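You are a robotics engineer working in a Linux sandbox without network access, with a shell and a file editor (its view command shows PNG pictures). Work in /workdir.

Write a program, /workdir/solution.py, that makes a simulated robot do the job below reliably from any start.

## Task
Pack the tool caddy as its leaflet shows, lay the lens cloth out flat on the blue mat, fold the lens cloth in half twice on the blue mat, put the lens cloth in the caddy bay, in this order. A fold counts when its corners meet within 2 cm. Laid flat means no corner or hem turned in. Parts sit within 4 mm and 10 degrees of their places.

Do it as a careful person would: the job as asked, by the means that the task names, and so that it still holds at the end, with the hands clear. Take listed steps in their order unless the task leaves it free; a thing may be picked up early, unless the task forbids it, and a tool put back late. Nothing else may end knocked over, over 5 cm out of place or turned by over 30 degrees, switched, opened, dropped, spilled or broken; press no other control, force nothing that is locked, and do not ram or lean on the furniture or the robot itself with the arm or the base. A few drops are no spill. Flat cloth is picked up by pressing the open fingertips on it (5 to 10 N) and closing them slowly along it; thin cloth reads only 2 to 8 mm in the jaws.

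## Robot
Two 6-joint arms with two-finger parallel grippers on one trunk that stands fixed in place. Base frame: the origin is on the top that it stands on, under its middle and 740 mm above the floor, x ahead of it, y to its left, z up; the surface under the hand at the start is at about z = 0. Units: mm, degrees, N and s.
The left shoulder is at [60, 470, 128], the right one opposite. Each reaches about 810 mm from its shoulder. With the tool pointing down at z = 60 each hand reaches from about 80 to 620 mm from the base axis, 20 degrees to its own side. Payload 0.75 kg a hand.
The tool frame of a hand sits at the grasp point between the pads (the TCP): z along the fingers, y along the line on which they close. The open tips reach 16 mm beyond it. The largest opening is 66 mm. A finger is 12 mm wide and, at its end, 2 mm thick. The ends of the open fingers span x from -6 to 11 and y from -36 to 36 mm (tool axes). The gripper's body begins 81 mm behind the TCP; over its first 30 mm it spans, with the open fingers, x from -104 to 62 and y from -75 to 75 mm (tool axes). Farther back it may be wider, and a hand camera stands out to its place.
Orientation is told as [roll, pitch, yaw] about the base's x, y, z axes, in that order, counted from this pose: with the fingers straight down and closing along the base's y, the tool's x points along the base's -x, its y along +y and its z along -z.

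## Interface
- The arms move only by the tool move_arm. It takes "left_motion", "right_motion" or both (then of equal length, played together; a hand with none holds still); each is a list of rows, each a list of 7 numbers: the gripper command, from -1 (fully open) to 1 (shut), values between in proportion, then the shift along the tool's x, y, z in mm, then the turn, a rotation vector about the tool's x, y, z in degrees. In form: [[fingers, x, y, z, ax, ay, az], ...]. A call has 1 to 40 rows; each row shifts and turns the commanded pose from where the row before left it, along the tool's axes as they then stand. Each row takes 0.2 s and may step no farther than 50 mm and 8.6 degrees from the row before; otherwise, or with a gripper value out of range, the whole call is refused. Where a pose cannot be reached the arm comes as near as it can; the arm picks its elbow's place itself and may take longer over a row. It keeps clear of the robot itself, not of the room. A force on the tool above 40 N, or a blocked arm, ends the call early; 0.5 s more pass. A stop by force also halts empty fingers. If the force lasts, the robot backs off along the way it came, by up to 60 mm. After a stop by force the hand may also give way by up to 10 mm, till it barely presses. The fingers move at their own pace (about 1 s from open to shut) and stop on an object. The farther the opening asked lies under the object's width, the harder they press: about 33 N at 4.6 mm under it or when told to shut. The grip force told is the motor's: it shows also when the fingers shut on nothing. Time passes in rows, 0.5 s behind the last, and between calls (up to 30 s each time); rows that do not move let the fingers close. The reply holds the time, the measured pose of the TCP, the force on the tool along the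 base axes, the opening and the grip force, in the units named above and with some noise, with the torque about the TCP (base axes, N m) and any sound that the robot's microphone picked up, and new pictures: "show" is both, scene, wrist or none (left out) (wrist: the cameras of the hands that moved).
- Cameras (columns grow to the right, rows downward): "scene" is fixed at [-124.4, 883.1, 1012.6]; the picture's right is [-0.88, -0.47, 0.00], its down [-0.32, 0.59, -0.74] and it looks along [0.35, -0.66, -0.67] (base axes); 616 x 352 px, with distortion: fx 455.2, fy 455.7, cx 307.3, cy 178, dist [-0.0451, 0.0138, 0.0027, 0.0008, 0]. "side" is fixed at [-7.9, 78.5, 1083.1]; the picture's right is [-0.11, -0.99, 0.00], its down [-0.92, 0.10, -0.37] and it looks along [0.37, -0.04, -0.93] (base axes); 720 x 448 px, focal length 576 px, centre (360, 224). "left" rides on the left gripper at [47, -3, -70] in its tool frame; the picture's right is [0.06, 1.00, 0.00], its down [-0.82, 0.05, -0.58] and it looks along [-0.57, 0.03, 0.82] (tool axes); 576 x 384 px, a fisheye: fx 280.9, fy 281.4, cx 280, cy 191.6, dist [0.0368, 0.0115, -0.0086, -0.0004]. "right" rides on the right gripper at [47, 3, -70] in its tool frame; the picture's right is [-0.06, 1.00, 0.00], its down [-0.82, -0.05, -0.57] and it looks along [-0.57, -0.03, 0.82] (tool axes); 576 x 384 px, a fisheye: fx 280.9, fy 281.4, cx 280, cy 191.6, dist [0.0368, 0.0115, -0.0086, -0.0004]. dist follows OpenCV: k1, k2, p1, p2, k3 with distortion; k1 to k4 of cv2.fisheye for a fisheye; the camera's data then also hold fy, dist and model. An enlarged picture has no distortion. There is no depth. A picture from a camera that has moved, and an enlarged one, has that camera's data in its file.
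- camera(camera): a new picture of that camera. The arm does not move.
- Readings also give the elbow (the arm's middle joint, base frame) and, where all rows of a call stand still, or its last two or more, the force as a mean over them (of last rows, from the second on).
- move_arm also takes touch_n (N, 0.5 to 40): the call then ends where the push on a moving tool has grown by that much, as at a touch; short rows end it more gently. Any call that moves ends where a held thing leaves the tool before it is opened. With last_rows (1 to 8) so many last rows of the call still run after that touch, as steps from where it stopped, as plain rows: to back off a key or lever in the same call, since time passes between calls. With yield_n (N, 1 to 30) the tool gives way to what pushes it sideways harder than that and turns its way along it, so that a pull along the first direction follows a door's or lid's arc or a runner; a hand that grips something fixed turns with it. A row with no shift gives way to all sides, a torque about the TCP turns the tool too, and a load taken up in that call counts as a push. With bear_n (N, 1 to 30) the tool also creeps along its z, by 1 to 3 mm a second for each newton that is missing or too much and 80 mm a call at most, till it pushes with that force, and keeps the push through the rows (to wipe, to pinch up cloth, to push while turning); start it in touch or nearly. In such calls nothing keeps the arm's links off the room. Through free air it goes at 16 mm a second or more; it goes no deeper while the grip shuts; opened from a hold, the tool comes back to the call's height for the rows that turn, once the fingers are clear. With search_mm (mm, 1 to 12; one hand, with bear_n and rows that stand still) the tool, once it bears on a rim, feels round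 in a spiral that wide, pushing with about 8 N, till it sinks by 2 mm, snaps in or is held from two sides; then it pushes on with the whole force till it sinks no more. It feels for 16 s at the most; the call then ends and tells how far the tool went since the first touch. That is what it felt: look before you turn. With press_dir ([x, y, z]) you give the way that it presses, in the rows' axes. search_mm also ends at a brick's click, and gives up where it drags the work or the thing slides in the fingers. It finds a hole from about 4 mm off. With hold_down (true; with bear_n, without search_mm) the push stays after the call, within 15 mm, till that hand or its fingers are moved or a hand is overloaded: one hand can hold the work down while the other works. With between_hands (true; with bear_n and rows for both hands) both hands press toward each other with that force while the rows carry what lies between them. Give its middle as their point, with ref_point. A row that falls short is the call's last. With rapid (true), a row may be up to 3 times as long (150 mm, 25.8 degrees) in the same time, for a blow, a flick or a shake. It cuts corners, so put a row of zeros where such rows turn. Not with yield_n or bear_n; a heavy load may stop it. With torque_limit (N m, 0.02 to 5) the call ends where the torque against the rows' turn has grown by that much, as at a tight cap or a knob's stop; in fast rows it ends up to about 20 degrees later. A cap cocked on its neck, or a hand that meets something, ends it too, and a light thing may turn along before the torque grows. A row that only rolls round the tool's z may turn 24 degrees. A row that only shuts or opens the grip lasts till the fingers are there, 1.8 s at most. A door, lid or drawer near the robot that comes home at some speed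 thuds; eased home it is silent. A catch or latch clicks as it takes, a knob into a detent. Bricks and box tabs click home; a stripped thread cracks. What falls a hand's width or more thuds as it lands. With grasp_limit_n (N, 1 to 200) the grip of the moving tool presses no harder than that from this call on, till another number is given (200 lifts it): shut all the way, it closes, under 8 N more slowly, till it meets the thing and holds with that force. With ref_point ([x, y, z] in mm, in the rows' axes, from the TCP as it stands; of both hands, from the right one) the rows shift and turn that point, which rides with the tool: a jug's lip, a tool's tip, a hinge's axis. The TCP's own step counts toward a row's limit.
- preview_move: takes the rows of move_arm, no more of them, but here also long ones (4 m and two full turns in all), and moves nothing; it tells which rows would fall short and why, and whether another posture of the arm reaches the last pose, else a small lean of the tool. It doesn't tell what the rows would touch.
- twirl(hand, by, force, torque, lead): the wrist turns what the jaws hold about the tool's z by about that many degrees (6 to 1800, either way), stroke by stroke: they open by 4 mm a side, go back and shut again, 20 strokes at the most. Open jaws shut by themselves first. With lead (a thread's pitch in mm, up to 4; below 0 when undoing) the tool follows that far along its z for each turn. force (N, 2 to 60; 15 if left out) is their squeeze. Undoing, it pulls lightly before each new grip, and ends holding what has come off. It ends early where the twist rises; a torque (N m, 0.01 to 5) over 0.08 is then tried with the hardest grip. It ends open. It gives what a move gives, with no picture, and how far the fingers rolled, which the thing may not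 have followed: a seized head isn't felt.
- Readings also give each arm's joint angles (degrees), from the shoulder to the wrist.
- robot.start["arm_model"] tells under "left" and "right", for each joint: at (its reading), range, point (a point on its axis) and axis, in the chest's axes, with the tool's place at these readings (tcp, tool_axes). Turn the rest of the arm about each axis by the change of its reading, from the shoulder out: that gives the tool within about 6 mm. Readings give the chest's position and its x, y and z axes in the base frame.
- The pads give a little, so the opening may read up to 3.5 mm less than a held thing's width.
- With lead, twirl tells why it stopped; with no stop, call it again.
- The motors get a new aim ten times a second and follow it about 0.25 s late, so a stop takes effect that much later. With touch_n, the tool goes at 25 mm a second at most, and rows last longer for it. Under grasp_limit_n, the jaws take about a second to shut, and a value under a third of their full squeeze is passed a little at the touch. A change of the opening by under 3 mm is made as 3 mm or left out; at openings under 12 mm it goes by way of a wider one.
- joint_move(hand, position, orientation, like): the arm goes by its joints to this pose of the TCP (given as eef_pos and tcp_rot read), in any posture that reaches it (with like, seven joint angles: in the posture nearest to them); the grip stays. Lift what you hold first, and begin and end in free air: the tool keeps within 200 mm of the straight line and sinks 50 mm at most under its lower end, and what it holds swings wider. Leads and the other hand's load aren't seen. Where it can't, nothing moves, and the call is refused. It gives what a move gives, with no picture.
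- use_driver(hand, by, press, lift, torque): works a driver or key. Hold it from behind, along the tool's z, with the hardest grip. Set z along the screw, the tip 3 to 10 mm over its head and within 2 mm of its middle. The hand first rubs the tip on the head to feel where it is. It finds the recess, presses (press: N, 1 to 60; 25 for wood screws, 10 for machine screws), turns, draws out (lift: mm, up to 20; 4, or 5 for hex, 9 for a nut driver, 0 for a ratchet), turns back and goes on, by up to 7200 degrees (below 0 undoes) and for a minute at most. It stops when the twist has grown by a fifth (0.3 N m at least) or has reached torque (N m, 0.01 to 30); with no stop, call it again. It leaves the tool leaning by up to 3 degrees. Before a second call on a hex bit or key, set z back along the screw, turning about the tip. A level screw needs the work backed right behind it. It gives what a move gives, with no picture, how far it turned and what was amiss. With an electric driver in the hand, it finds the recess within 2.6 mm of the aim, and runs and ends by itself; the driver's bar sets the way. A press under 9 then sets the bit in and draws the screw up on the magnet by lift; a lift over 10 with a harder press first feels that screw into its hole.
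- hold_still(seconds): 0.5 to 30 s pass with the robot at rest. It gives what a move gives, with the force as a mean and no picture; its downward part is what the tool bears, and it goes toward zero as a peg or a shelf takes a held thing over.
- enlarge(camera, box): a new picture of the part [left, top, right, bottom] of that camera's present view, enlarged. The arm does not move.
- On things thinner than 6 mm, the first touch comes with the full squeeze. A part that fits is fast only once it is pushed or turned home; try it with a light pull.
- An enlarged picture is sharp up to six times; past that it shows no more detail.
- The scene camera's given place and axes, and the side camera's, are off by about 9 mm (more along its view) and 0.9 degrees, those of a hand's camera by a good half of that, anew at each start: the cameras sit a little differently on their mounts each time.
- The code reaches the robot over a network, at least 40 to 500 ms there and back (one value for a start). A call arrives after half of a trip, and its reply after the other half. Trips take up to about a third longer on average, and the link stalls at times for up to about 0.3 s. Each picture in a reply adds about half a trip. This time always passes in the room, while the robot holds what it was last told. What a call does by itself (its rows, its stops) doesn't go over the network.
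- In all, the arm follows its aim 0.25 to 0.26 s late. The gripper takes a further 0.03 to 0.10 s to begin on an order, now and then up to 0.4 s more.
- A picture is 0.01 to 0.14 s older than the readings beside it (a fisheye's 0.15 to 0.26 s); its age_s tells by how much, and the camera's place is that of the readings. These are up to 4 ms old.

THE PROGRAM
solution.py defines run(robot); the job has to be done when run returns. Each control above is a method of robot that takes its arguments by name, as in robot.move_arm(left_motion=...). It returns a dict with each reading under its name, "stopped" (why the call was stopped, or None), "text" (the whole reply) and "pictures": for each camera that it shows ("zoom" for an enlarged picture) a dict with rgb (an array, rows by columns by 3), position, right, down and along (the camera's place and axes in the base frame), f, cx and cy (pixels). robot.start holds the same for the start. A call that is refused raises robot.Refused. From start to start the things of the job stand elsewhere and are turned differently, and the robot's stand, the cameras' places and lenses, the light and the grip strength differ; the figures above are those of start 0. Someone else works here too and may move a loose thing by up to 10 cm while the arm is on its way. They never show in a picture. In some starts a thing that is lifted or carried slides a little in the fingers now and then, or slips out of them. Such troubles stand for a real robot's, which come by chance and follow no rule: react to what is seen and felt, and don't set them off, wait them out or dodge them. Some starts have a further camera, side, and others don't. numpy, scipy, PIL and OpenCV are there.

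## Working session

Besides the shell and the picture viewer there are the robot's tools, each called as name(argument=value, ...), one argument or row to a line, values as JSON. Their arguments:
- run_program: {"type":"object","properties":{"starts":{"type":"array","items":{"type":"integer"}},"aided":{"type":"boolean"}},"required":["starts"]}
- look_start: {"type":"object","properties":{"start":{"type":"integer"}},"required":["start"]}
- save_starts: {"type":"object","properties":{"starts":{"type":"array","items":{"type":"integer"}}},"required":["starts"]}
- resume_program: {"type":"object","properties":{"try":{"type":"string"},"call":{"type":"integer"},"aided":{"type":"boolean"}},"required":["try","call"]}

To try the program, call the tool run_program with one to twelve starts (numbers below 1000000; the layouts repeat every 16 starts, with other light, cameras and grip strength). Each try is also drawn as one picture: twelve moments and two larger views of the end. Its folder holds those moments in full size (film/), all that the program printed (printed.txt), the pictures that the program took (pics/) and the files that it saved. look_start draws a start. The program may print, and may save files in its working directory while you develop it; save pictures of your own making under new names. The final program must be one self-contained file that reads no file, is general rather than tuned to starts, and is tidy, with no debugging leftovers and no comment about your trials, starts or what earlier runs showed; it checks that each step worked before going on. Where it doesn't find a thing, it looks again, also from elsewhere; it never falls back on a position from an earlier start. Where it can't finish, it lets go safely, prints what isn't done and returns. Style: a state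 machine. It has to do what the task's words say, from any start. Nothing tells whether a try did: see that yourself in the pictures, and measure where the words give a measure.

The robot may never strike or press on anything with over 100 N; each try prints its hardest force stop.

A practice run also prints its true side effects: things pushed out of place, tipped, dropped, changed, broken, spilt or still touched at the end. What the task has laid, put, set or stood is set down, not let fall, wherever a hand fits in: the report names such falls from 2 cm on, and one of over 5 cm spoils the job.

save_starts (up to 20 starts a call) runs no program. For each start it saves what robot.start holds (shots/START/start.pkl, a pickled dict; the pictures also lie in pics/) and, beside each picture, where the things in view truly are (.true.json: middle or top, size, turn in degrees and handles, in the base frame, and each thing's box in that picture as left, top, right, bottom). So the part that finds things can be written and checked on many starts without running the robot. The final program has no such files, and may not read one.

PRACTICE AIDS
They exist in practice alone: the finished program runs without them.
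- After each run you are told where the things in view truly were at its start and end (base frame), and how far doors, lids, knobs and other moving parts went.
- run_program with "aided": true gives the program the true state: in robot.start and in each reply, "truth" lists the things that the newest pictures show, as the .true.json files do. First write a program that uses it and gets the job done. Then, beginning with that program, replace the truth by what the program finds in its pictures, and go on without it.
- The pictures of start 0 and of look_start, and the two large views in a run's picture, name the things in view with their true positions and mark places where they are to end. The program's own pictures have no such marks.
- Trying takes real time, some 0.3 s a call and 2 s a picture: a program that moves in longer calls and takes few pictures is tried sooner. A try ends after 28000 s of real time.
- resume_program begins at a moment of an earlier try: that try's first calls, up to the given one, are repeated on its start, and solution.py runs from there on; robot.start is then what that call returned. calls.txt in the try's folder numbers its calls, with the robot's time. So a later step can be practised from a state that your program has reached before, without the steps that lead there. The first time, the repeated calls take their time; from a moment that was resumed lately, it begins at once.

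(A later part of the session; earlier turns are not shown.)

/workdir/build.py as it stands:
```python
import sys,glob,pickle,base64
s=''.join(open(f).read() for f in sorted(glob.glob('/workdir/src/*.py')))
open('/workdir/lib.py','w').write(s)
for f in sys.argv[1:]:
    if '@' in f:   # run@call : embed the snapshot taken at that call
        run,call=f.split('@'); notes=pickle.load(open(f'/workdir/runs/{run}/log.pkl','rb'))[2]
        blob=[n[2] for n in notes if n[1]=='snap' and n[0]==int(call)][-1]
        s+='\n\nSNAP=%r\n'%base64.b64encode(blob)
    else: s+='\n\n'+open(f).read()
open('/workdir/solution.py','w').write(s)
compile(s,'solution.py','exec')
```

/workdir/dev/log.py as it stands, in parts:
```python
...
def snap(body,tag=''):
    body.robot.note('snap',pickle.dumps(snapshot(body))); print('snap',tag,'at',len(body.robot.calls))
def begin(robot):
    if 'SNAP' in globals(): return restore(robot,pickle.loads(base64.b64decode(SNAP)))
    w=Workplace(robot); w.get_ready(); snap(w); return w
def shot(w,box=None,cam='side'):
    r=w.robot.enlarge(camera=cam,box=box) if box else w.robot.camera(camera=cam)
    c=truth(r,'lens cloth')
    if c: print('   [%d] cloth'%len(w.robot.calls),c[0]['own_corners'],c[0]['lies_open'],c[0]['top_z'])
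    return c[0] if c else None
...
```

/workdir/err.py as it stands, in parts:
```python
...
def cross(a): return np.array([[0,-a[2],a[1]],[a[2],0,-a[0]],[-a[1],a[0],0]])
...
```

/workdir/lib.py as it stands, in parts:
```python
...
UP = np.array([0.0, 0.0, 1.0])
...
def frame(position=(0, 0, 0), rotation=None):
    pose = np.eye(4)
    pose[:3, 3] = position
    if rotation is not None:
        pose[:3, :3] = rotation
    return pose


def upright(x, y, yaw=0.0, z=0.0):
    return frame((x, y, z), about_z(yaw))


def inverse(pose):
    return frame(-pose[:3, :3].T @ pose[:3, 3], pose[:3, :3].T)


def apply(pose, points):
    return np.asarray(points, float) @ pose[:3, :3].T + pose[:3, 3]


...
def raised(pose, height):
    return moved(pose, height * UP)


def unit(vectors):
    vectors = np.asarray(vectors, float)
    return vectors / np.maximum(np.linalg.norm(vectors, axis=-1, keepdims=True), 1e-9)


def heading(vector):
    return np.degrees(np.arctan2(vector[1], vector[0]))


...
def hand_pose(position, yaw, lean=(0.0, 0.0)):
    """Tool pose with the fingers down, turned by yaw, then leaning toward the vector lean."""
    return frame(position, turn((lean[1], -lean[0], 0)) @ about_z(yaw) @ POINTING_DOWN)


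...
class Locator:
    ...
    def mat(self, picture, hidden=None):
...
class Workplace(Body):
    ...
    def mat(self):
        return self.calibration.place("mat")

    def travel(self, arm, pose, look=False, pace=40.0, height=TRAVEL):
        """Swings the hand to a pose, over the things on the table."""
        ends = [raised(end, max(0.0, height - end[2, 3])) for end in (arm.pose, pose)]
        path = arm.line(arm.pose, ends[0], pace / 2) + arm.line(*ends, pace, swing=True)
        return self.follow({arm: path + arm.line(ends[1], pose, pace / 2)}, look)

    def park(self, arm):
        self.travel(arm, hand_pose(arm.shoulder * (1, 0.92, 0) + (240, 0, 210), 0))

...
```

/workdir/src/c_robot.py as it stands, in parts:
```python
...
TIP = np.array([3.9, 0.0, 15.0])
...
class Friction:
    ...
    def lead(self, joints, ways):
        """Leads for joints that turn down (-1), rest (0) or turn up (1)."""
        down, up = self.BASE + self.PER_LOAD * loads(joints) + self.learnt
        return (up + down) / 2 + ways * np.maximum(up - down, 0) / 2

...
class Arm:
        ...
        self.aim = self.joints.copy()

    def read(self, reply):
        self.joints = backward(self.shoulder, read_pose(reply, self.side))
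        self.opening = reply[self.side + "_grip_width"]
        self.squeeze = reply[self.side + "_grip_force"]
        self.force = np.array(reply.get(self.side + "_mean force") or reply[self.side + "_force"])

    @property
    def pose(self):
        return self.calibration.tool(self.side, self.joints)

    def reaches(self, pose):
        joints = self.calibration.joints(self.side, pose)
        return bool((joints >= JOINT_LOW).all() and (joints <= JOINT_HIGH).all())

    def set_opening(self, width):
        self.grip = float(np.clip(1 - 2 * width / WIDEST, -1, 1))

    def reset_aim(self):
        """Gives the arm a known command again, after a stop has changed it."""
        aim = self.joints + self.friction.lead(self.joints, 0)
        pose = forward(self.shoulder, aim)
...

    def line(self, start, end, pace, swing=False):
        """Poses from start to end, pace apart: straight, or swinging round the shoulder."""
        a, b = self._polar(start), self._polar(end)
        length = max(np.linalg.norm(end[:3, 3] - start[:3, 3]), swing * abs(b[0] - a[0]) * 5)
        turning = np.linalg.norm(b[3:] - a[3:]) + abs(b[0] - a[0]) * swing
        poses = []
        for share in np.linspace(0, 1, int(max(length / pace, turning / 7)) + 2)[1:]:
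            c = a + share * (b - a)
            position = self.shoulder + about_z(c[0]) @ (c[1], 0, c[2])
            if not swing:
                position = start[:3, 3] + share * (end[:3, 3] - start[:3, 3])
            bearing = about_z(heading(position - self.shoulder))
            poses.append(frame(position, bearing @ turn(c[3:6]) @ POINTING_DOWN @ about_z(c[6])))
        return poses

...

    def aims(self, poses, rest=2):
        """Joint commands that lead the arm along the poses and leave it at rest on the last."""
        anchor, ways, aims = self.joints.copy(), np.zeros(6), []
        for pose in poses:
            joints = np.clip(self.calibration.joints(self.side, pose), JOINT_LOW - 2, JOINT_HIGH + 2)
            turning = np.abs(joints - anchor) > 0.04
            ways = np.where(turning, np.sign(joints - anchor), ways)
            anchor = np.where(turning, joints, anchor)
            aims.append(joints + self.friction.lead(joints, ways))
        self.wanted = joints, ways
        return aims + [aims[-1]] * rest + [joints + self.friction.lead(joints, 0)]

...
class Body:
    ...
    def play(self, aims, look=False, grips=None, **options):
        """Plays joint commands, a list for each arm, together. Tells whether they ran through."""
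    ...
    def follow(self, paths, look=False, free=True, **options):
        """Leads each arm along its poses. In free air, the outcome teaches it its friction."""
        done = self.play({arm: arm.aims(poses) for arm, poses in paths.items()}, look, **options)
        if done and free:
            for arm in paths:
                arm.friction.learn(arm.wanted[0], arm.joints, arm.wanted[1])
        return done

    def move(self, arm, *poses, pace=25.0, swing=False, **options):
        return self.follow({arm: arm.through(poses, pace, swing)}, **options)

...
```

```bash
cd /workdir
python3 - <<'E'
p='src/c_robot.py'; s=open(p).read()
s=s.replace('''    def aims(self, poses, rest=2):
        """Joint commands that lead the arm along the poses and leave it at rest on the last."""''','''    @property
    def stiffness(self):
        """Force in N with which the tool presses for each mm that it is sent into the table."""
        return min(5.0, 3.5e5 / np.sum((self.pose[:2, 3] - self.shoulder[:2]) ** 2))

    def aims(self, poses, relax=True):
        """Joint commands that lead the arm along the poses; relaxed, it ends without any lead."""''')
s=s.replace("return aims + [aims[-1]] * rest + [joints + self.friction.lead(joints, 0)]","return aims + [aims[-1]] * 2 + [joints + self.friction.lead(joints, 0 if relax else ways)]")
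s=s.replace("""        done = self.play({arm: arm.aims(poses) for arm, poses in paths.items()}, look, **options)""","""        done = self.play({arm: arm.aims(poses, free) for arm, poses in paths.items()}, look, **options)""")
open(p,'w').write(s)
E
cat > dev/cloth.py <<'E'
def tips(point,yaw,lean=(0,0)):
    P=hand_pose(point,yaw,lean)@frame(-TIP)
    return raised(P,5*abs(P[2,0]))
def tip_of(arm): return apply(arm.pose,TIP)
def reach_tips(arm,point,yaw,least=0,way=None,most=60):
    way=unit(np.subtract(point,arm.shoulder)[:2]) if way is None else np.array(way,float)
    for a in np.arange(least,most+1,2.0):
        P=tips(point,yaw,way*a)
        if arm.reaches(P) and w_reach(arm,P)<588: return P
    print('  !! unreachable',arm.side,point); return P
def w_reach(arm,P): return np.linalg.norm(P[:3,3]-200*P[:3,2]-arm.shoulder)
def together(w,goals,pace=15,**k):
    """goals: arm -> list of poses (same count); synchronised segments"""
    paths={a:[] for a in goals}; last={a:a.pose for a in goals}
    for i in range(len(next(iter(goals.values())))):
        n=max(len(a.line(last[a],g[i],pace)) for a,g in goals.items())
        for a,g in goals.items():
            paths[a]+=a.line(last[a],g[i],pace,count=n); last[a]=g[i]
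    return w.follow(paths,**k)
def press(w,goals,force=9.5):
    depth={a:-0.5 for a in goals}
    together(w,{a:[raised(P,6)] for a,P in goals.items()},pace=10)
    for k in range(6):
        w.follow({a:[raised(P,-depth[a])] for a,P in goals.items()},free=False)
        if all(abs(a.force[2]-force)<2.5 for a in goals): break
        for a in goals: depth[a]+=np.clip((force-a.force[2])/a.stiffness,-4,4)
    print('  press',k+1,*[(a.side,round(depth[a],1),a.force,tip_of(a)-apply(goals[a],TIP)) for a in goals])
def grip(w,arms,width,rows=3,**k):
    g=1-2*width/66
    w.play({a:[a.aim]*rows for a in arms},grips={a:np.linspace(a.grip,g,rows+1)[1:] for a in arms},**k)
    print('  grip',*[(a.side,a.opening,a.squeeze,a.force) for a in arms])
MATBOX=[170,140,430,370]
E
python3 - <<'E'
p='/workdir/src/c_robot.py'; s=open(p).read()
s=s.replace("def line(self, start, end, pace, swing=False):","def line(self, start, end, pace, swing=False, count=None):")
s=s.replace("np.linspace(0, 1, int(max(length / pace, turning / 7)) + 2)[1:]","np.linspace(0, 1, (count or int(max(length / pace, turning / 7)) + 1) + 1)[1:]")
open(p,'w').write(s)
E
cat > dev/cl3.py <<'E'
def trial(robot):
    w=begin(robot); R=w.right; t0=robot.start['time_s']
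    C=np.array([[203.0, -391.0, 1.0], [212.0, -504.0, 1.0], [451.0, -471.0, 1.0], [439.0, -394.0, 1.0]])
    end=(C[2]+C[3])/2; along=unit((C[0]+C[1])/2-end)
    spot=end+16*along; spot[2]=1
    yaw=heading(-along)
    R.set_opening(66)
    P=tips(spot,yaw)
    w.travel(R,raised(P,60),look=True)
    press(w,{R:P}); grip(w,[R],0,look=True)
    w.move(R,raised(P,30),pace=8,look=True); print(R.opening)
    w.move(R,tips(spot+(-90,0,150),yaw),tips(spot+(-110,0,300),yaw,(10,0)),pace=20,look=True); print(R.opening); shot(w,[400,100,720,300]); shot(w,[230,40,500,220],'scene')
    snap(w)
    m=w.mat[:3,3]; y=m[1]-85
    A=reach_tips(R,(330,-350,370),yaw,20); B=reach_tips(R,(200,y,370),60,20)
    w.move(R,A,B,swing=True,pace=25); shot(w,[130,60,430,320],'scene')
    path=[reach_tips(R,(x,y,z),60) for x,z in [(200,250),(280,170),(380,80),(440,30),(465,12)]]
    w.move(R,*path,pace=15,look=True); shot(w,MATBOX)
    snap(w)
    grip(w,[R],50,look=True)
    w.move(R,R.pose@frame((0,0,-80)),pace=15,look=True)
    w.park(R); shot(w,MATBOX); shot(w,[170,170,350,320],'scene')
    snap(w)
E
python3 build.py dev/log.py dev/cloth.py dev/cl3.py 007_start0@31
```

```text
(no output)
```

resume_program(
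  try="007_start0",
  call=31,
  aided=true,
)

```text
start 0: the program ran to its end; ended at 187 s after 19 calls; force stops 0; side effects: none; picture: runs/009_start0/film.png
truly, at the start (base frame, mm): solder pump middle [511.0, -397.0, 11.0], turned 91.0 degrees; tip pack middle [489.0, -264.0, 17.0], turned 170.0 degrees; pocket multimeter middle [224.0, -276.0, 15.0], turned -86.0 degrees; meter battery middle [436.0, -285.0, 24.0], turned -5.0 degrees; meter battery middle [322.0, -268.0, 24.0], turned 44.0 degrees; flux bottle middle [621.0, -468.0, 39.0], turned 178.0 degrees; solder spool middle [91.0, -232.0, 15.0], turned -4.0 degrees; tip cleaner middle [152.0, -346.0, 14.0], turned 83.0 degrees; wire spool middle [394.0, -521.0, 17.0], turned -64.0 degrees; wire spool middle [547.0, -254.0, 17.0], turned -142.0 degrees; lens cloth middle [325.0, -440.0, 11.0], its own corners [[203.0, -391.0, 1.0], [212.0, -504.0, 1.0], [451.0, -471.0, 1.0], [439.0, -394.0, 1.0]], 42% lying open; blue mat top [370.0, 190.0, 2.0], turned -90.0 degrees; caddy bay top [482.0, -90.0, 7.0], turned -90.0 degrees; diode box middle [380.0, 395.0, 11.0], turned -86.0 degrees; brown mailer right inner wall middle [320.0, 478.0, 2.0], turned to 0.0 degrees (shut 90.0, open 0.0); brown mailer right back ear middle [402.0, 551.0, 2.0], turned to 0.0 degrees (shut 90.0, open 0.0)
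truly, at the end (base frame, mm): solder pump middle [511.0, -397.0, 11.0], turned 91.0 degrees; tip pack middle [489.0, -264.0, 17.0], turned 170.0 degrees; pocket multimeter middle [224.0, -276.0, 15.0], turned -86.0 degrees; meter battery middle [436.0, -285.0, 24.0], turned -5.0 degrees; meter battery middle [322.0, -268.0, 24.0], turned 44.0 degrees; flux bottle middle [621.0, -468.0, 39.0], turned 178.0 degrees; solder spool middle [91.0, -232.0, 15.0], turned -4.0 degrees; tip cleaner middle [152.0, -346.0, 14.0], turned 83.0 degrees; wire spool middle [394.0, -521.0, 17.0], turned -64.0 degrees; wire spool middle [547.0, -254.0, 17.0], turned -142.0 degrees; lens cloth middle [369.0, 75.0, 9.0], its own corners [[239.0, 119.0, 3.0], [292.0, 23.0, 2.0], [485.0, 108.0, 3.0], [480.0, 121.0, 9.0]], 36% lying open; blue mat top [370.0, 190.0, 2.0], turned -90.0 degrees; caddy bay top [482.0, -90.0, 7.0], turned -90.0 degrees; relay box middle [270.0, 395.0, 11.0], turned -90.0 degrees; brown mailer right inner wall middle [320.0, 478.0, 2.0], turned to 0.0 degrees (shut 90.0, open 0.0); diode box middle [380.0, 395.0, 11.0], turned -86.0 degrees
truly, parts that move: brown mailer right inner wall turns from 90 (shut) to 0 (open) degrees: 0 at the start, 0 to 0 on the way, 0 at the end; brown mailer right back ear turns from 90 (shut) to 0 (open) degrees: 0 at the start, 0 to 0 on the way, 0 at the end
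  press 3 ('right', np.float64(-0.2), array([ 0.12, -1.52, 10.51]), array([ 1.39, -0.64,  1.16]))
  grip ('right', 6.1, 24.4, array([-0.19, -0.72, 10.59]))
3.0
3.0
   [9] cloth [[275.0, -380.0, 115.0], [279.0, -484.0, 117.0], [341.0, -436.0, 294.0], [336.0, -429.0, 288.0]] 0.14 349.0
   [10] cloth [[275.0, -376.0, 116.0], [274.0, -483.0, 116.0], [341.0, -436.0, 294.0], [336.0, -429.0, 288.0]] 0.14 349.0
snap  at 10
   [12] cloth [[143.0, 97.0, 163.0], [214.0, 39.0, 161.0], [216.0, 119.0, 379.0], [205.0, 123.0, 372.0]] 0.12 408.0
   [14] cloth [[239.0, 119.0, 3.0], [292.0, 23.0, 2.0], [474.0, 118.0, 19.0], [465.0, 126.0, 15.0]] 0.32 60.0
snap  at 14
  grip ('right', 49.8, 0.0, array([1.13, 2.21, 0.15]))
   [18] cloth [[239.0, 119.0, 3.0], [292.0, 23.0, 2.0], [485.0, 108.0, 3.0], [480.0, 121.0, 9.0]] 0.36 31.0
   [19] cloth [[239.0, 119.0, 3.0], [292.0, 23.0, 2.0], [485.0, 108.0, 3.0], [480.0, 121.0, 9.0]] 0.36 31.0
snap  at 19
```

```bash
cd /workdir; python3 pic.py 009_start0 4 1600 1-19
```

```text
13 pictures
```

View /workdir/tmp/a.png

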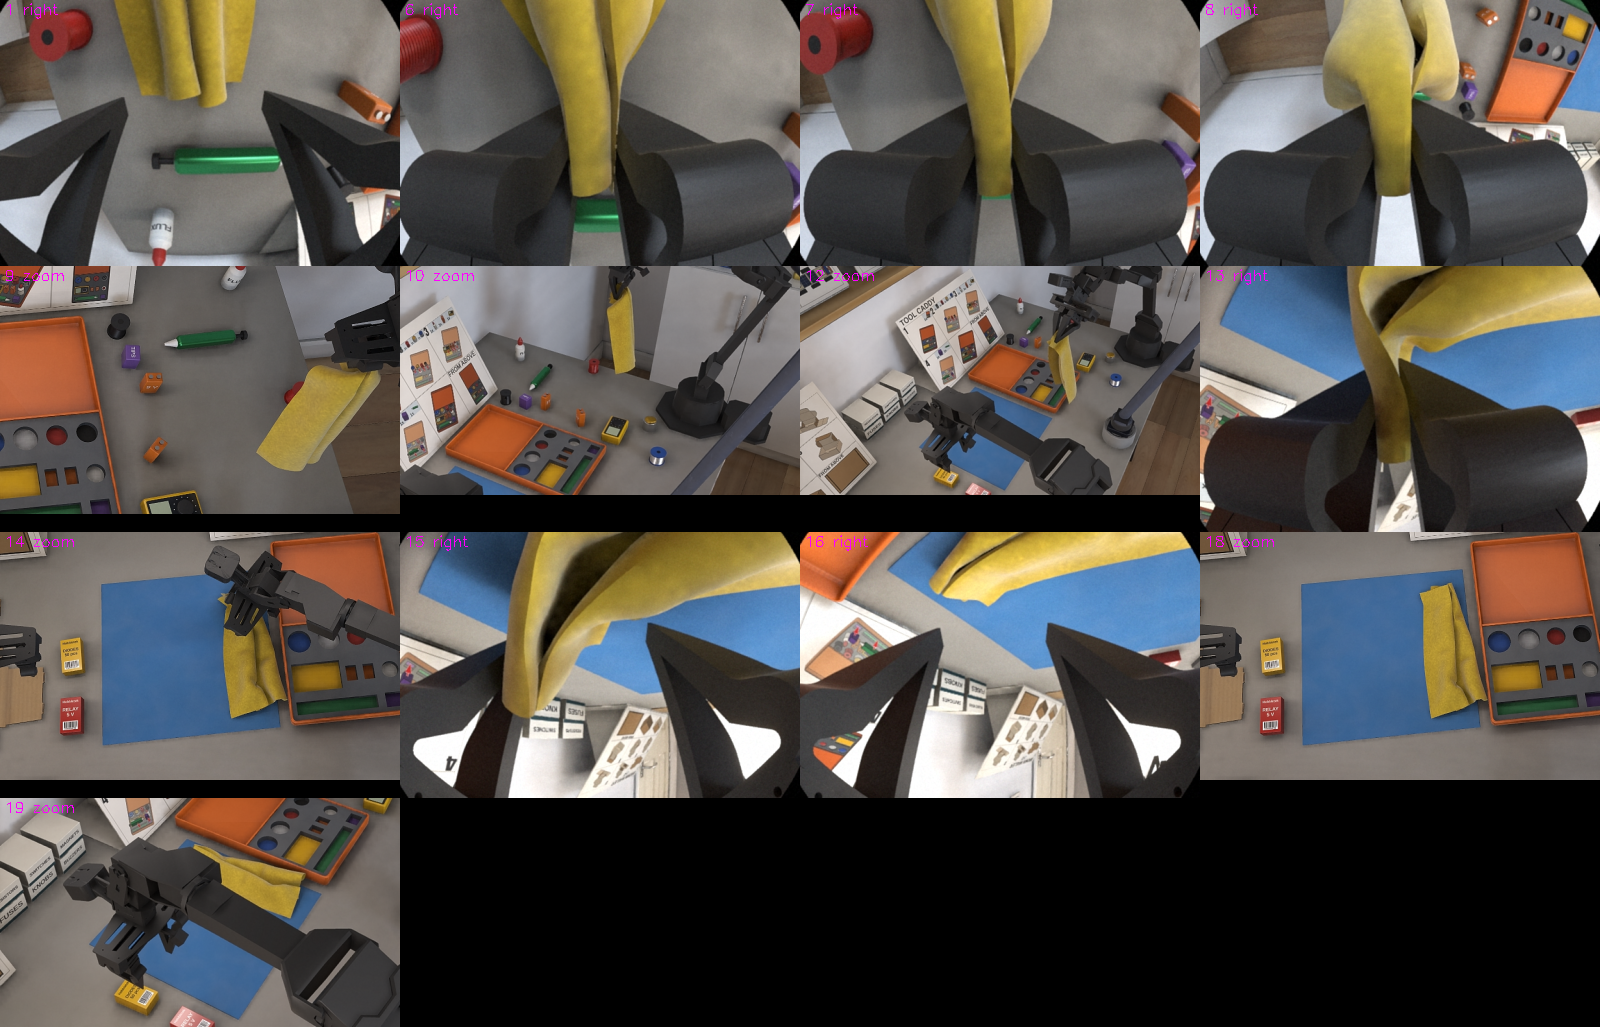

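```bash
cd /workdir && tail -3 runs/009_start0/calls.txt; cat >> dev/cloth.py <<'E'
def own(w,c,maty=190):
    return apply(w.mat@inverse(upright(370,maty)),np.array(c['own_corners']))
def corner_grip(corner,side_dir,hem_dir,width=40,depth=22,inset=12):
    """side_dir: from the corner along the side edge (closing line); hem_dir: along the held hem"""
    p=np.array(corner,float)+side_dir*(depth-width/2)+hem_dir*inset; p[2]=2.8
    return p
E
cat > dev/cl4.py <<'E'
def trial(robot):
    w=begin(robot); R,L=w.right,w.left; m=w.mat[:3,3]; print(w.calibration.state[50:])
    C=own(w,shot(w,MATBOX))
    def grab(arm,corner,nxt,sign):
        sd=unit((nxt-corner)*(1,1,0)); hd=np.cross(UP,sd)*sign
        arm.set_opening(40); yaw=heading(hd)
        P=reach_tips(arm,corner_grip(corner,sd,hd),yaw,10,hd[:2])
        w.travel(arm,raised(P,40),look=True); press(w,{arm:P}); grip(w,[arm],0,look=True)
        w.move(arm,raised(P,20),pace=8,look=True); print(arm.opening)
    grab(L,C[0],C[3],-1)
    w.move(L,tips((240,m[1]+20,25),-90,(0,-20)),pace=12)
    C=own(w,shot(w,MATBOX))
    grab(R,C[1],C[2],1)
    shot(w,MATBOX); snap(w)
    yr=m[1]-133; yl=yr+212
    def both(pts,**k):
        together(w,{R:[reach_tips(R,(x,yr,z),90,15,(0,1)) for x,z in pts],L:[tips((x,yl,z),-90,(0,-15)) for x,z in pts]},**k)
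    both([(250,40),(300,150),(300,275)],pace=20); shot(w,MATBOX); shot(w,[170,120,390,300],'scene')
    both([(190,275),(205,225),(290,140),(400,50),(462,14)],pace=15,look=True); shot(w,MATBOX); shot(w,[170,120,390,300],'scene')
    snap(w)
    grip(w,[R,L],40,look=True)
    together(w,{a:[a.pose@frame((0,0,-70))] for a in (R,L)},look=True)
    w.park(R); w.park(L); shot(w,MATBOX)
    snap(w)
E
python3 build.py dev/log.py dev/cloth.py dev/cl4.py 009_start0@19
```

```text
48 186.4 s move_arm
49 186.7 s enlarge
50 187.2 s enlarge
```

resume_program(
  try="009_start0",
  call=50,
  aided=true,
)

```text
start 0: the program ran to its end; ended at 263 s after 27 calls; force stops 0; side effects: none; picture: runs/010_start0/film.png
truly, at the start (base frame, mm): solder pump middle [511.0, -397.0, 11.0], turned 91.0 degrees; tip pack middle [489.0, -264.0, 17.0], turned 170.0 degrees; pocket multimeter middle [224.0, -276.0, 15.0], turned -86.0 degrees; meter battery middle [436.0, -285.0, 24.0], turned -5.0 degrees; meter battery middle [322.0, -268.0, 24.0], turned 44.0 degrees; flux bottle middle [621.0, -468.0, 39.0], turned 178.0 degrees; solder spool middle [91.0, -232.0, 15.0], turned -4.0 degrees; tip cleaner middle [152.0, -346.0, 14.0], turned 83.0 degrees; wire spool middle [394.0, -521.0, 17.0], turned -64.0 degrees; wire spool middle [547.0, -254.0, 17.0], turned -142.0 degrees; lens cloth middle [325.0, -440.0, 11.0], its own corners [[203.0, -391.0, 1.0], [212.0, -504.0, 1.0], [451.0, -471.0, 1.0], [439.0, -394.0, 1.0]], 42% lying open; blue mat top [370.0, 190.0, 2.0], turned -90.0 degrees; caddy bay top [482.0, -90.0, 7.0], turned -90.0 degrees; diode box middle [380.0, 395.0, 11.0], turned -86.0 degrees; brown mailer right inner wall middle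 [320.0, 478.0, 2.0], turned to 0.0 degrees (shut 90.0, open 0.0); brown mailer right back ear middle [402.0, 551.0, 2.0], turned to 0.0 degrees (shut 90.0, open 0.0)
truly, at the end (base frame, mm): solder pump middle [511.0, -397.0, 11.0], turned 91.0 degrees; tip pack middle [489.0, -264.0, 17.0], turned 170.0 degrees; pocket multimeter middle [224.0, -276.0, 15.0], turned -86.0 degrees; meter battery middle [436.0, -285.0, 24.0], turned -5.0 degrees; meter battery middle [322.0, -268.0, 24.0], turned 44.0 degrees; flux bottle middle [621.0, -468.0, 39.0], turned 178.0 degrees; solder spool middle [91.0, -232.0, 15.0], turned -4.0 degrees; tip cleaner middle [152.0, -346.0, 14.0], turned 83.0 degrees; wire spool middle [394.0, -521.0, 17.0], turned -64.0 degrees; wire spool middle [547.0, -254.0, 17.0], turned -142.0 degrees; lens cloth middle [352.0, 64.0, 14.0], its own corners [[374.0, 135.0, 7.0], [404.0, 26.0, 23.0], [248.0, 37.0, 3.0], [225.0, 100.0, 3.0]], 34% lying open; blue mat top [370.0, 190.0, 2.0], turned -90.0 degrees; caddy bay top [482.0, -90.0, 7.0], turned -90.0 degrees; relay box middle [270.0, 395.0, 11.0], turned -90.0 degrees; brown mailer right inner wall middle [320.0, 478.0, 2.0], turned to 0.0 degrees (shut 90.0, open 0.0); diode box middle [380.0, 395.0, 11.0], turned -86.0 degrees
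truly, parts that move: brown mailer right inner wall turns from 90 (shut) to 0 (open) degrees: 0 at the start, 0 to 0 on the way, 0 at the end; brown mailer right back ear turns from 90 (shut) to 0 (open) degrees: 0 at the start, 0 to 0 on the way, 0 at the end
[392.73 -90.56  -0.31 372.89 188.71  -0.24]
   [1] cloth [[239.0, 119.0, 3.0], [292.0, 23.0, 2.0], [485.0, 108.0, 3.0], [480.0, 121.0, 9.0]] 0.36 31.0
  press 2 ('left', np.float64(2.9), array([-0.48,  2.39,  8.79]), array([ 0.75, -0.23,  0.24]))
  grip ('left', 4.2, 3.0, array([2.62, 0.03, 8.77]))
  call 7 move_arm stopped: stopped in row 4 (left hand): the held thing left the tool; the commanded pose is now the measured one
0.0
   [10] cloth [[235.0, 118.0, 3.0], [292.0, 23.0, 2.0], [485.0, 107.0, 3.0], [479.0, 123.0, 6.0]] 0.36 32.0
  press 1 ('right', -0.5, array([ 1.29,  6.09, 10.57]), array([0.49, 4.52, 8.48]))
  grip ('right', 1.9, 3.7, array([-0.4 ,  0.48,  5.71]))
1.9
   [16] cloth [[235.0, 118.0, 3.0], [294.0, 25.0, 3.0], [485.0, 107.0, 3.0], [478.0, 123.0, 7.0]] 0.35 32.0
snap  at 16
   [18] cloth [[271.0, 112.0, 195.0], [255.0, 74.0, 238.0], [319.0, 18.0, 67.0], [323.0, 86.0, 36.0]] 0.15 289.0
   [19] cloth [[275.0, 114.0, 194.0], [253.0, 73.0, 240.0], [314.0, 19.0, 66.0], [317.0, 80.0, 36.0]] 0.14 289.0
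   [21] cloth [[374.0, 135.0, 7.0], [419.0, 29.0, 34.0], [248.0, 37.0, 3.0], [225.0, 100.0, 3.0]] 0.34 45.0
   [22] cloth [[374.0, 135.0, 7.0], [418.0, 29.0, 34.0], [248.0, 37.0, 3.0], [225.0, 100.0, 3.0]] 0.34 45.0
snap  at 22
  grip ('right', 39.9, 0.0, array([ 1.07,  1.29, -1.36])) ('left', 39.9, 0.1, array([ 0.16, -0.19, -0.82]))
   [27] cloth [[374.0, 135.0, 7.0], [404.0, 26.0, 23.0], [248.0, 37.0, 3.0], [225.0, 100.0, 3.0]] 0.34 42.0
snap  at 27
```

```bash
cd /workdir; python3 pic.py 010_start0 4 1600 1-99
```

```text
20 pictures
```

View /workdir/tmp/a.png

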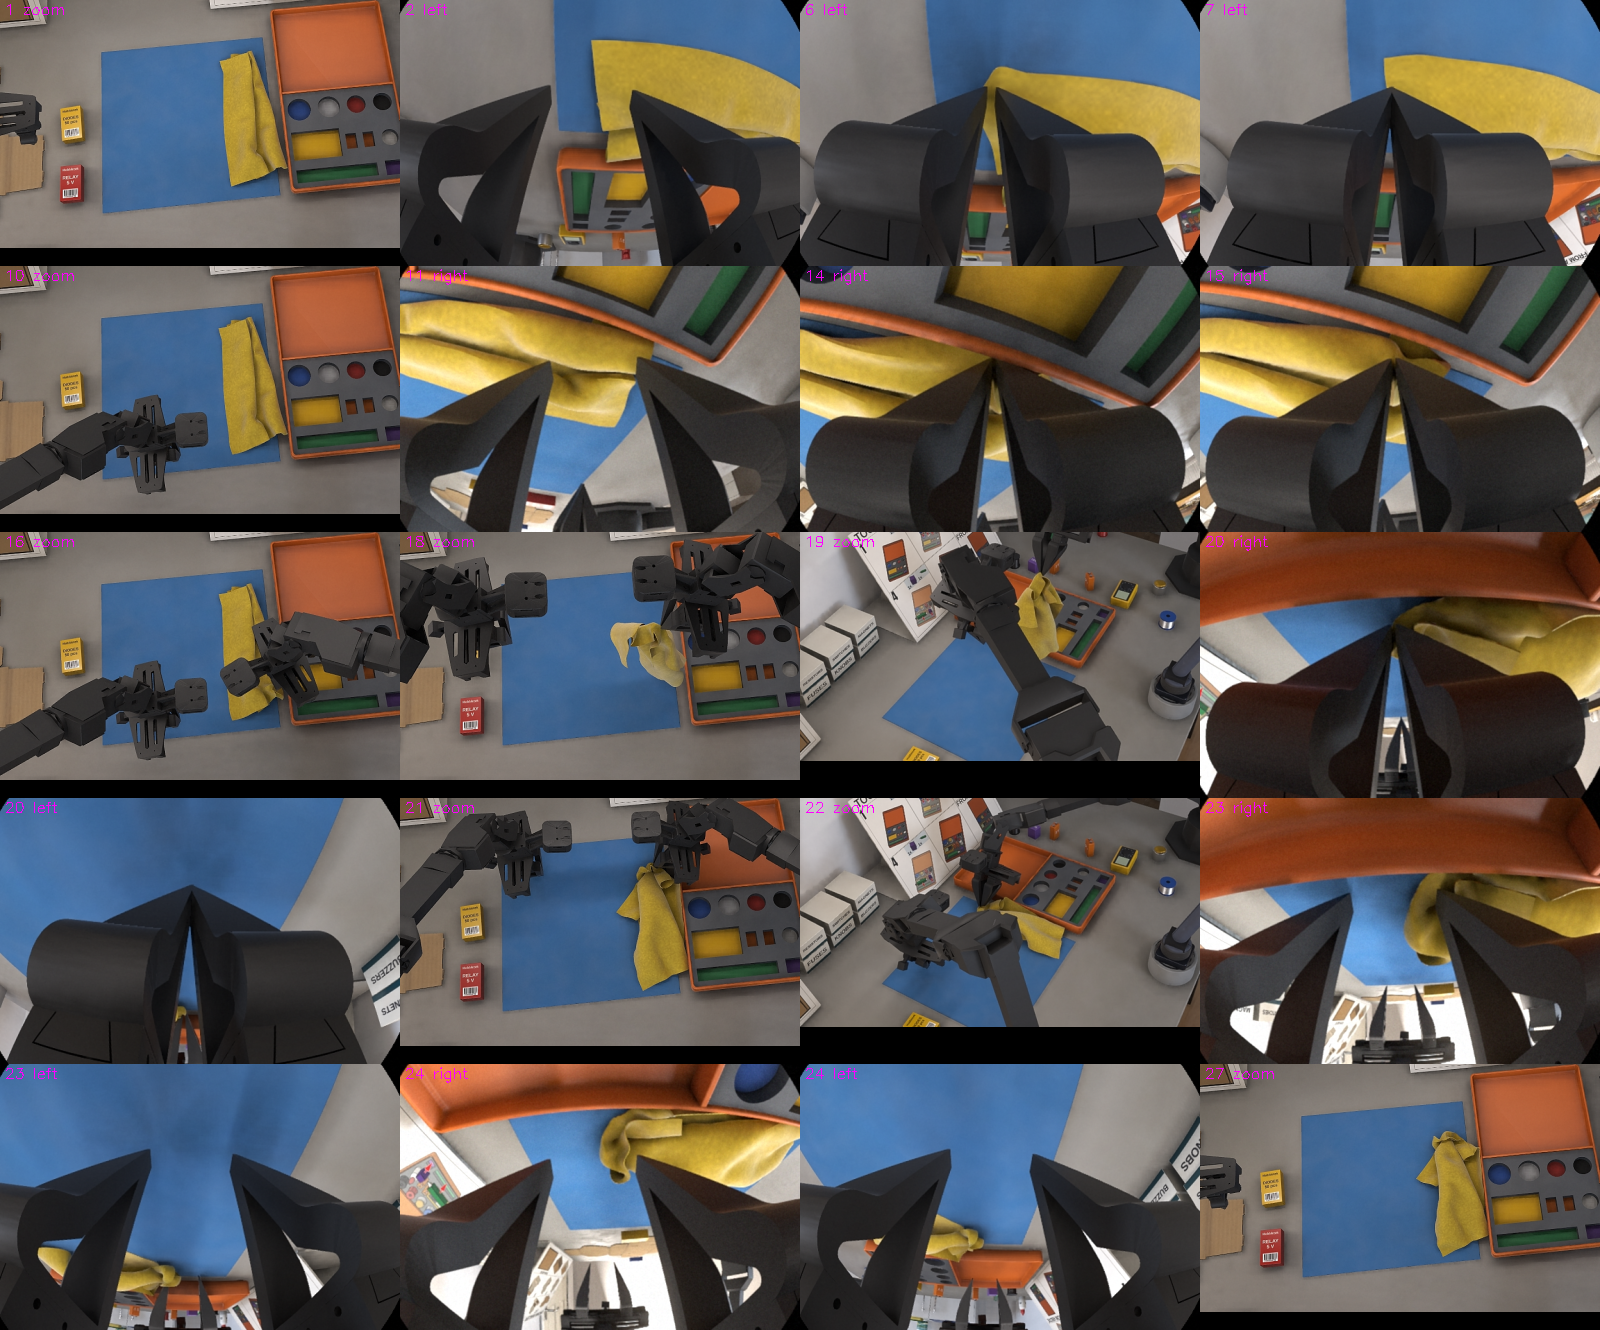

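```bash
cd /workdir
python3 - <<'E'
p='dev/cloth.py'; s=open(p).read()
s=s.replace("w.play({a:[a.aim]*rows for a in arms},grips","w.play({a:[a.aim]*(rows+3*(width==0)) for a in arms},grips")
open(p,'w').write(s)
p='dev/cl4.py'; s=open(p).read()
s=s.replace("arm.set_opening(40)","arm.set_opening(32)").replace("corner_grip(corner,sd,hd),yaw,10,","corner_grip(corner,sd,hd,32,37,11),yaw,0,")
s=s.replace("""    w.move(L,tips((240,m[1]+20,25),-90,(0,-20)),pace=12)
""","""    if L.opening<0.8: return
    w.move(L,tips((250,m[1]+70,25),-90,(0,-15)),pace=15)
""")
s=s.replace("shot(w,MATBOX); snap(w)\n    yr","shot(w,MATBOX); snap(w)\n    if R.opening<0.8: return\n    yr")
open(p,'w').write(s)
E
python3 build.py dev/log.py dev/cloth.py dev/cl4.py 009_start0@19
```

```text
(no output)
```

resume_program(
  try="009_start0",
  call=50,
  aided=true,
)

```text
start 0: the program ran to its end; ended at 272 s after 31 calls; force stops 0; side effects: none; picture: runs/011_start0/film.png
truly, at the start (base frame, mm): solder pump middle [511.0, -397.0, 11.0], turned 91.0 degrees; tip pack middle [489.0, -264.0, 17.0], turned 170.0 degrees; pocket multimeter middle [224.0, -276.0, 15.0], turned -86.0 degrees; meter battery middle [436.0, -285.0, 24.0], turned -5.0 degrees; meter battery middle [322.0, -268.0, 24.0], turned 44.0 degrees; flux bottle middle [621.0, -468.0, 39.0], turned 178.0 degrees; solder spool middle [91.0, -232.0, 15.0], turned -4.0 degrees; tip cleaner middle [152.0, -346.0, 14.0], turned 83.0 degrees; wire spool middle [394.0, -521.0, 17.0], turned -64.0 degrees; wire spool middle [547.0, -254.0, 17.0], turned -142.0 degrees; lens cloth middle [325.0, -440.0, 11.0], its own corners [[203.0, -391.0, 1.0], [212.0, -504.0, 1.0], [451.0, -471.0, 1.0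], [439.0, -394.0, 1.0]], 42% lying open; blue mat top [370.0, 190.0, 2.0], turned -90.0 degrees; caddy bay top [482.0, -90.0, 7.0], turned -90.0 degrees; diode box middle [380.0, 395.0, 11.0], turned -86.0 degrees; brown mailer right inner wall middle [320.0, 478.0, 2.0], turned to 0.0 degrees (shut 90.0, open 0.0); brown mailer right back ear middle [402.0, 551.0, 2.0], turned to 0.0 degrees (shut 90.0, open 0.0)
truly, at the end (base frame, mm): solder pump middle [511.0, -397.0, 11.0], turned 91.0 degrees; tip pack middle [489.0, -264.0, 17.0], turned 170.0 degrees; pocket multimeter middle [224.0, -276.0, 15.0], turned -86.0 degrees; meter battery middle [436.0, -285.0, 24.0], turned -5.0 degrees; meter battery middle [322.0, -268.0, 24.0], turned 44.0 degrees; flux bottle middle [621.0, -468.0, 39.0], turned 178.0 degrees; solder spool middle [91.0, -232.0, 15.0], turned -4.0 degrees; tip cleaner middle [152.0, -346.0, 14.0], turned 83.0 degrees; wire spool middle [394.0, -521.0, 17.0], turned -64.0 degrees; wire spool middle [547.0, -254.0, 17.0], turned -142.0 degrees; lens cloth middle [397.0, 127.0, 7.0], its own corners [[454.0, 273.0, 3.0], [419.0, 44.0, 27.0], [301.0, 21.0, 1.0], [273.0, 200.0, 3.0]], 68% lying open; blue mat top [370.0, 190.0, 2.0], turned -90.0 degrees; caddy bay top [482.0, -90.0, 7.0], turned -90.0 degrees; relay box middle [270.0, 395.0, 11.0], turned -90.0 degrees; brown mailer right inner wall middle [320.0, 478.0, 2.0], turned to 0.0 degrees (shut 90.0, open 0.0); diode box middle [380.0, 395.0, 11.0], turned -86.0 degrees
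truly, parts that move: brown mailer right inner wall turns from 90 (shut) to 0 (open) degrees: 0 at the start, 0 to 0 on the way, 0 at the end; brown mailer right back ear turns from 90 (shut) to 0 (open) degrees: 0 at the start, 0 to 0 on the way, 0 at the end
[392.73 -90.56  -0.31 372.89 188.71  -0.24]
   [1] cloth [[239.0, 119.0, 3.0], [292.0, 23.0, 2.0], [485.0, 108.0, 3.0], [480.0, 121.0, 9.0]] 0.36 31.0
  press 2 ('left', np.float64(3.1), array([-2.06,  3.81,  7.62]), array([-0.08, -0.07,  0.47]))
  grip ('left', 2.7, 5.1, array([-2.  ,  3.84,  6.11]))
2.3
   [9] cloth [[247.0, 268.0, 24.0], [279.0, 86.0, 31.0], [481.0, 110.0, 3.0], [423.0, 152.0, 3.0]] 0.52 40.0
  press 6 ('right', np.float64(-0.5), array([ 3.04,  3.48, 13.63]), array([1.25, 0.56, 0.7 ]))
  grip ('right', 2.3, 4.5, array([-1.77, -5.1 ,  6.27]))
1.9
   [20] cloth [[246.0, 268.0, 23.0], [273.0, 63.0, 25.0], [470.0, 91.0, 3.0], [423.0, 152.0, 3.0]] 0.51 41.0
snap  at 20
   [22] cloth [[296.0, 280.0, 271.0], [256.0, 46.0, 245.0], [306.0, 43.0, 99.0], [317.0, 184.0, 79.0]] 0.18 285.0
   [23] cloth [[296.0, 280.0, 271.0], [256.0, 46.0, 246.0], [298.0, 45.0, 99.0], [310.0, 184.0, 79.0]] 0.17 285.0
   [25] cloth [[456.0, 281.0, 11.0], [413.0, 41.0, 19.0], [301.0, 21.0, 1.0], [273.0, 200.0, 3.0]] 0.65 30.0
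   [26] cloth [[456.0, 281.0, 11.0], [413.0, 41.0, 19.0], [301.0, 21.0, 1.0], [273.0, 200.0, 3.0]] 0.65 30.0
snap  at 26
  grip ('right', 40.3, 0.1, array([3.72, 4.08, 0.26])) ('left', 39.9, 0.0, array([-0.75,  0.06, -0.56]))
   [31] cloth [[454.0, 273.0, 3.0], [419.0, 44.0, 27.0], [301.0, 21.0, 1.0], [273.0, 200.0, 3.0]] 0.68 29.0
snap  at 31
```

```bash
cd /workdir; python3 pic.py 011_start0 4 1600 2-99
```

```text
19 pictures
```

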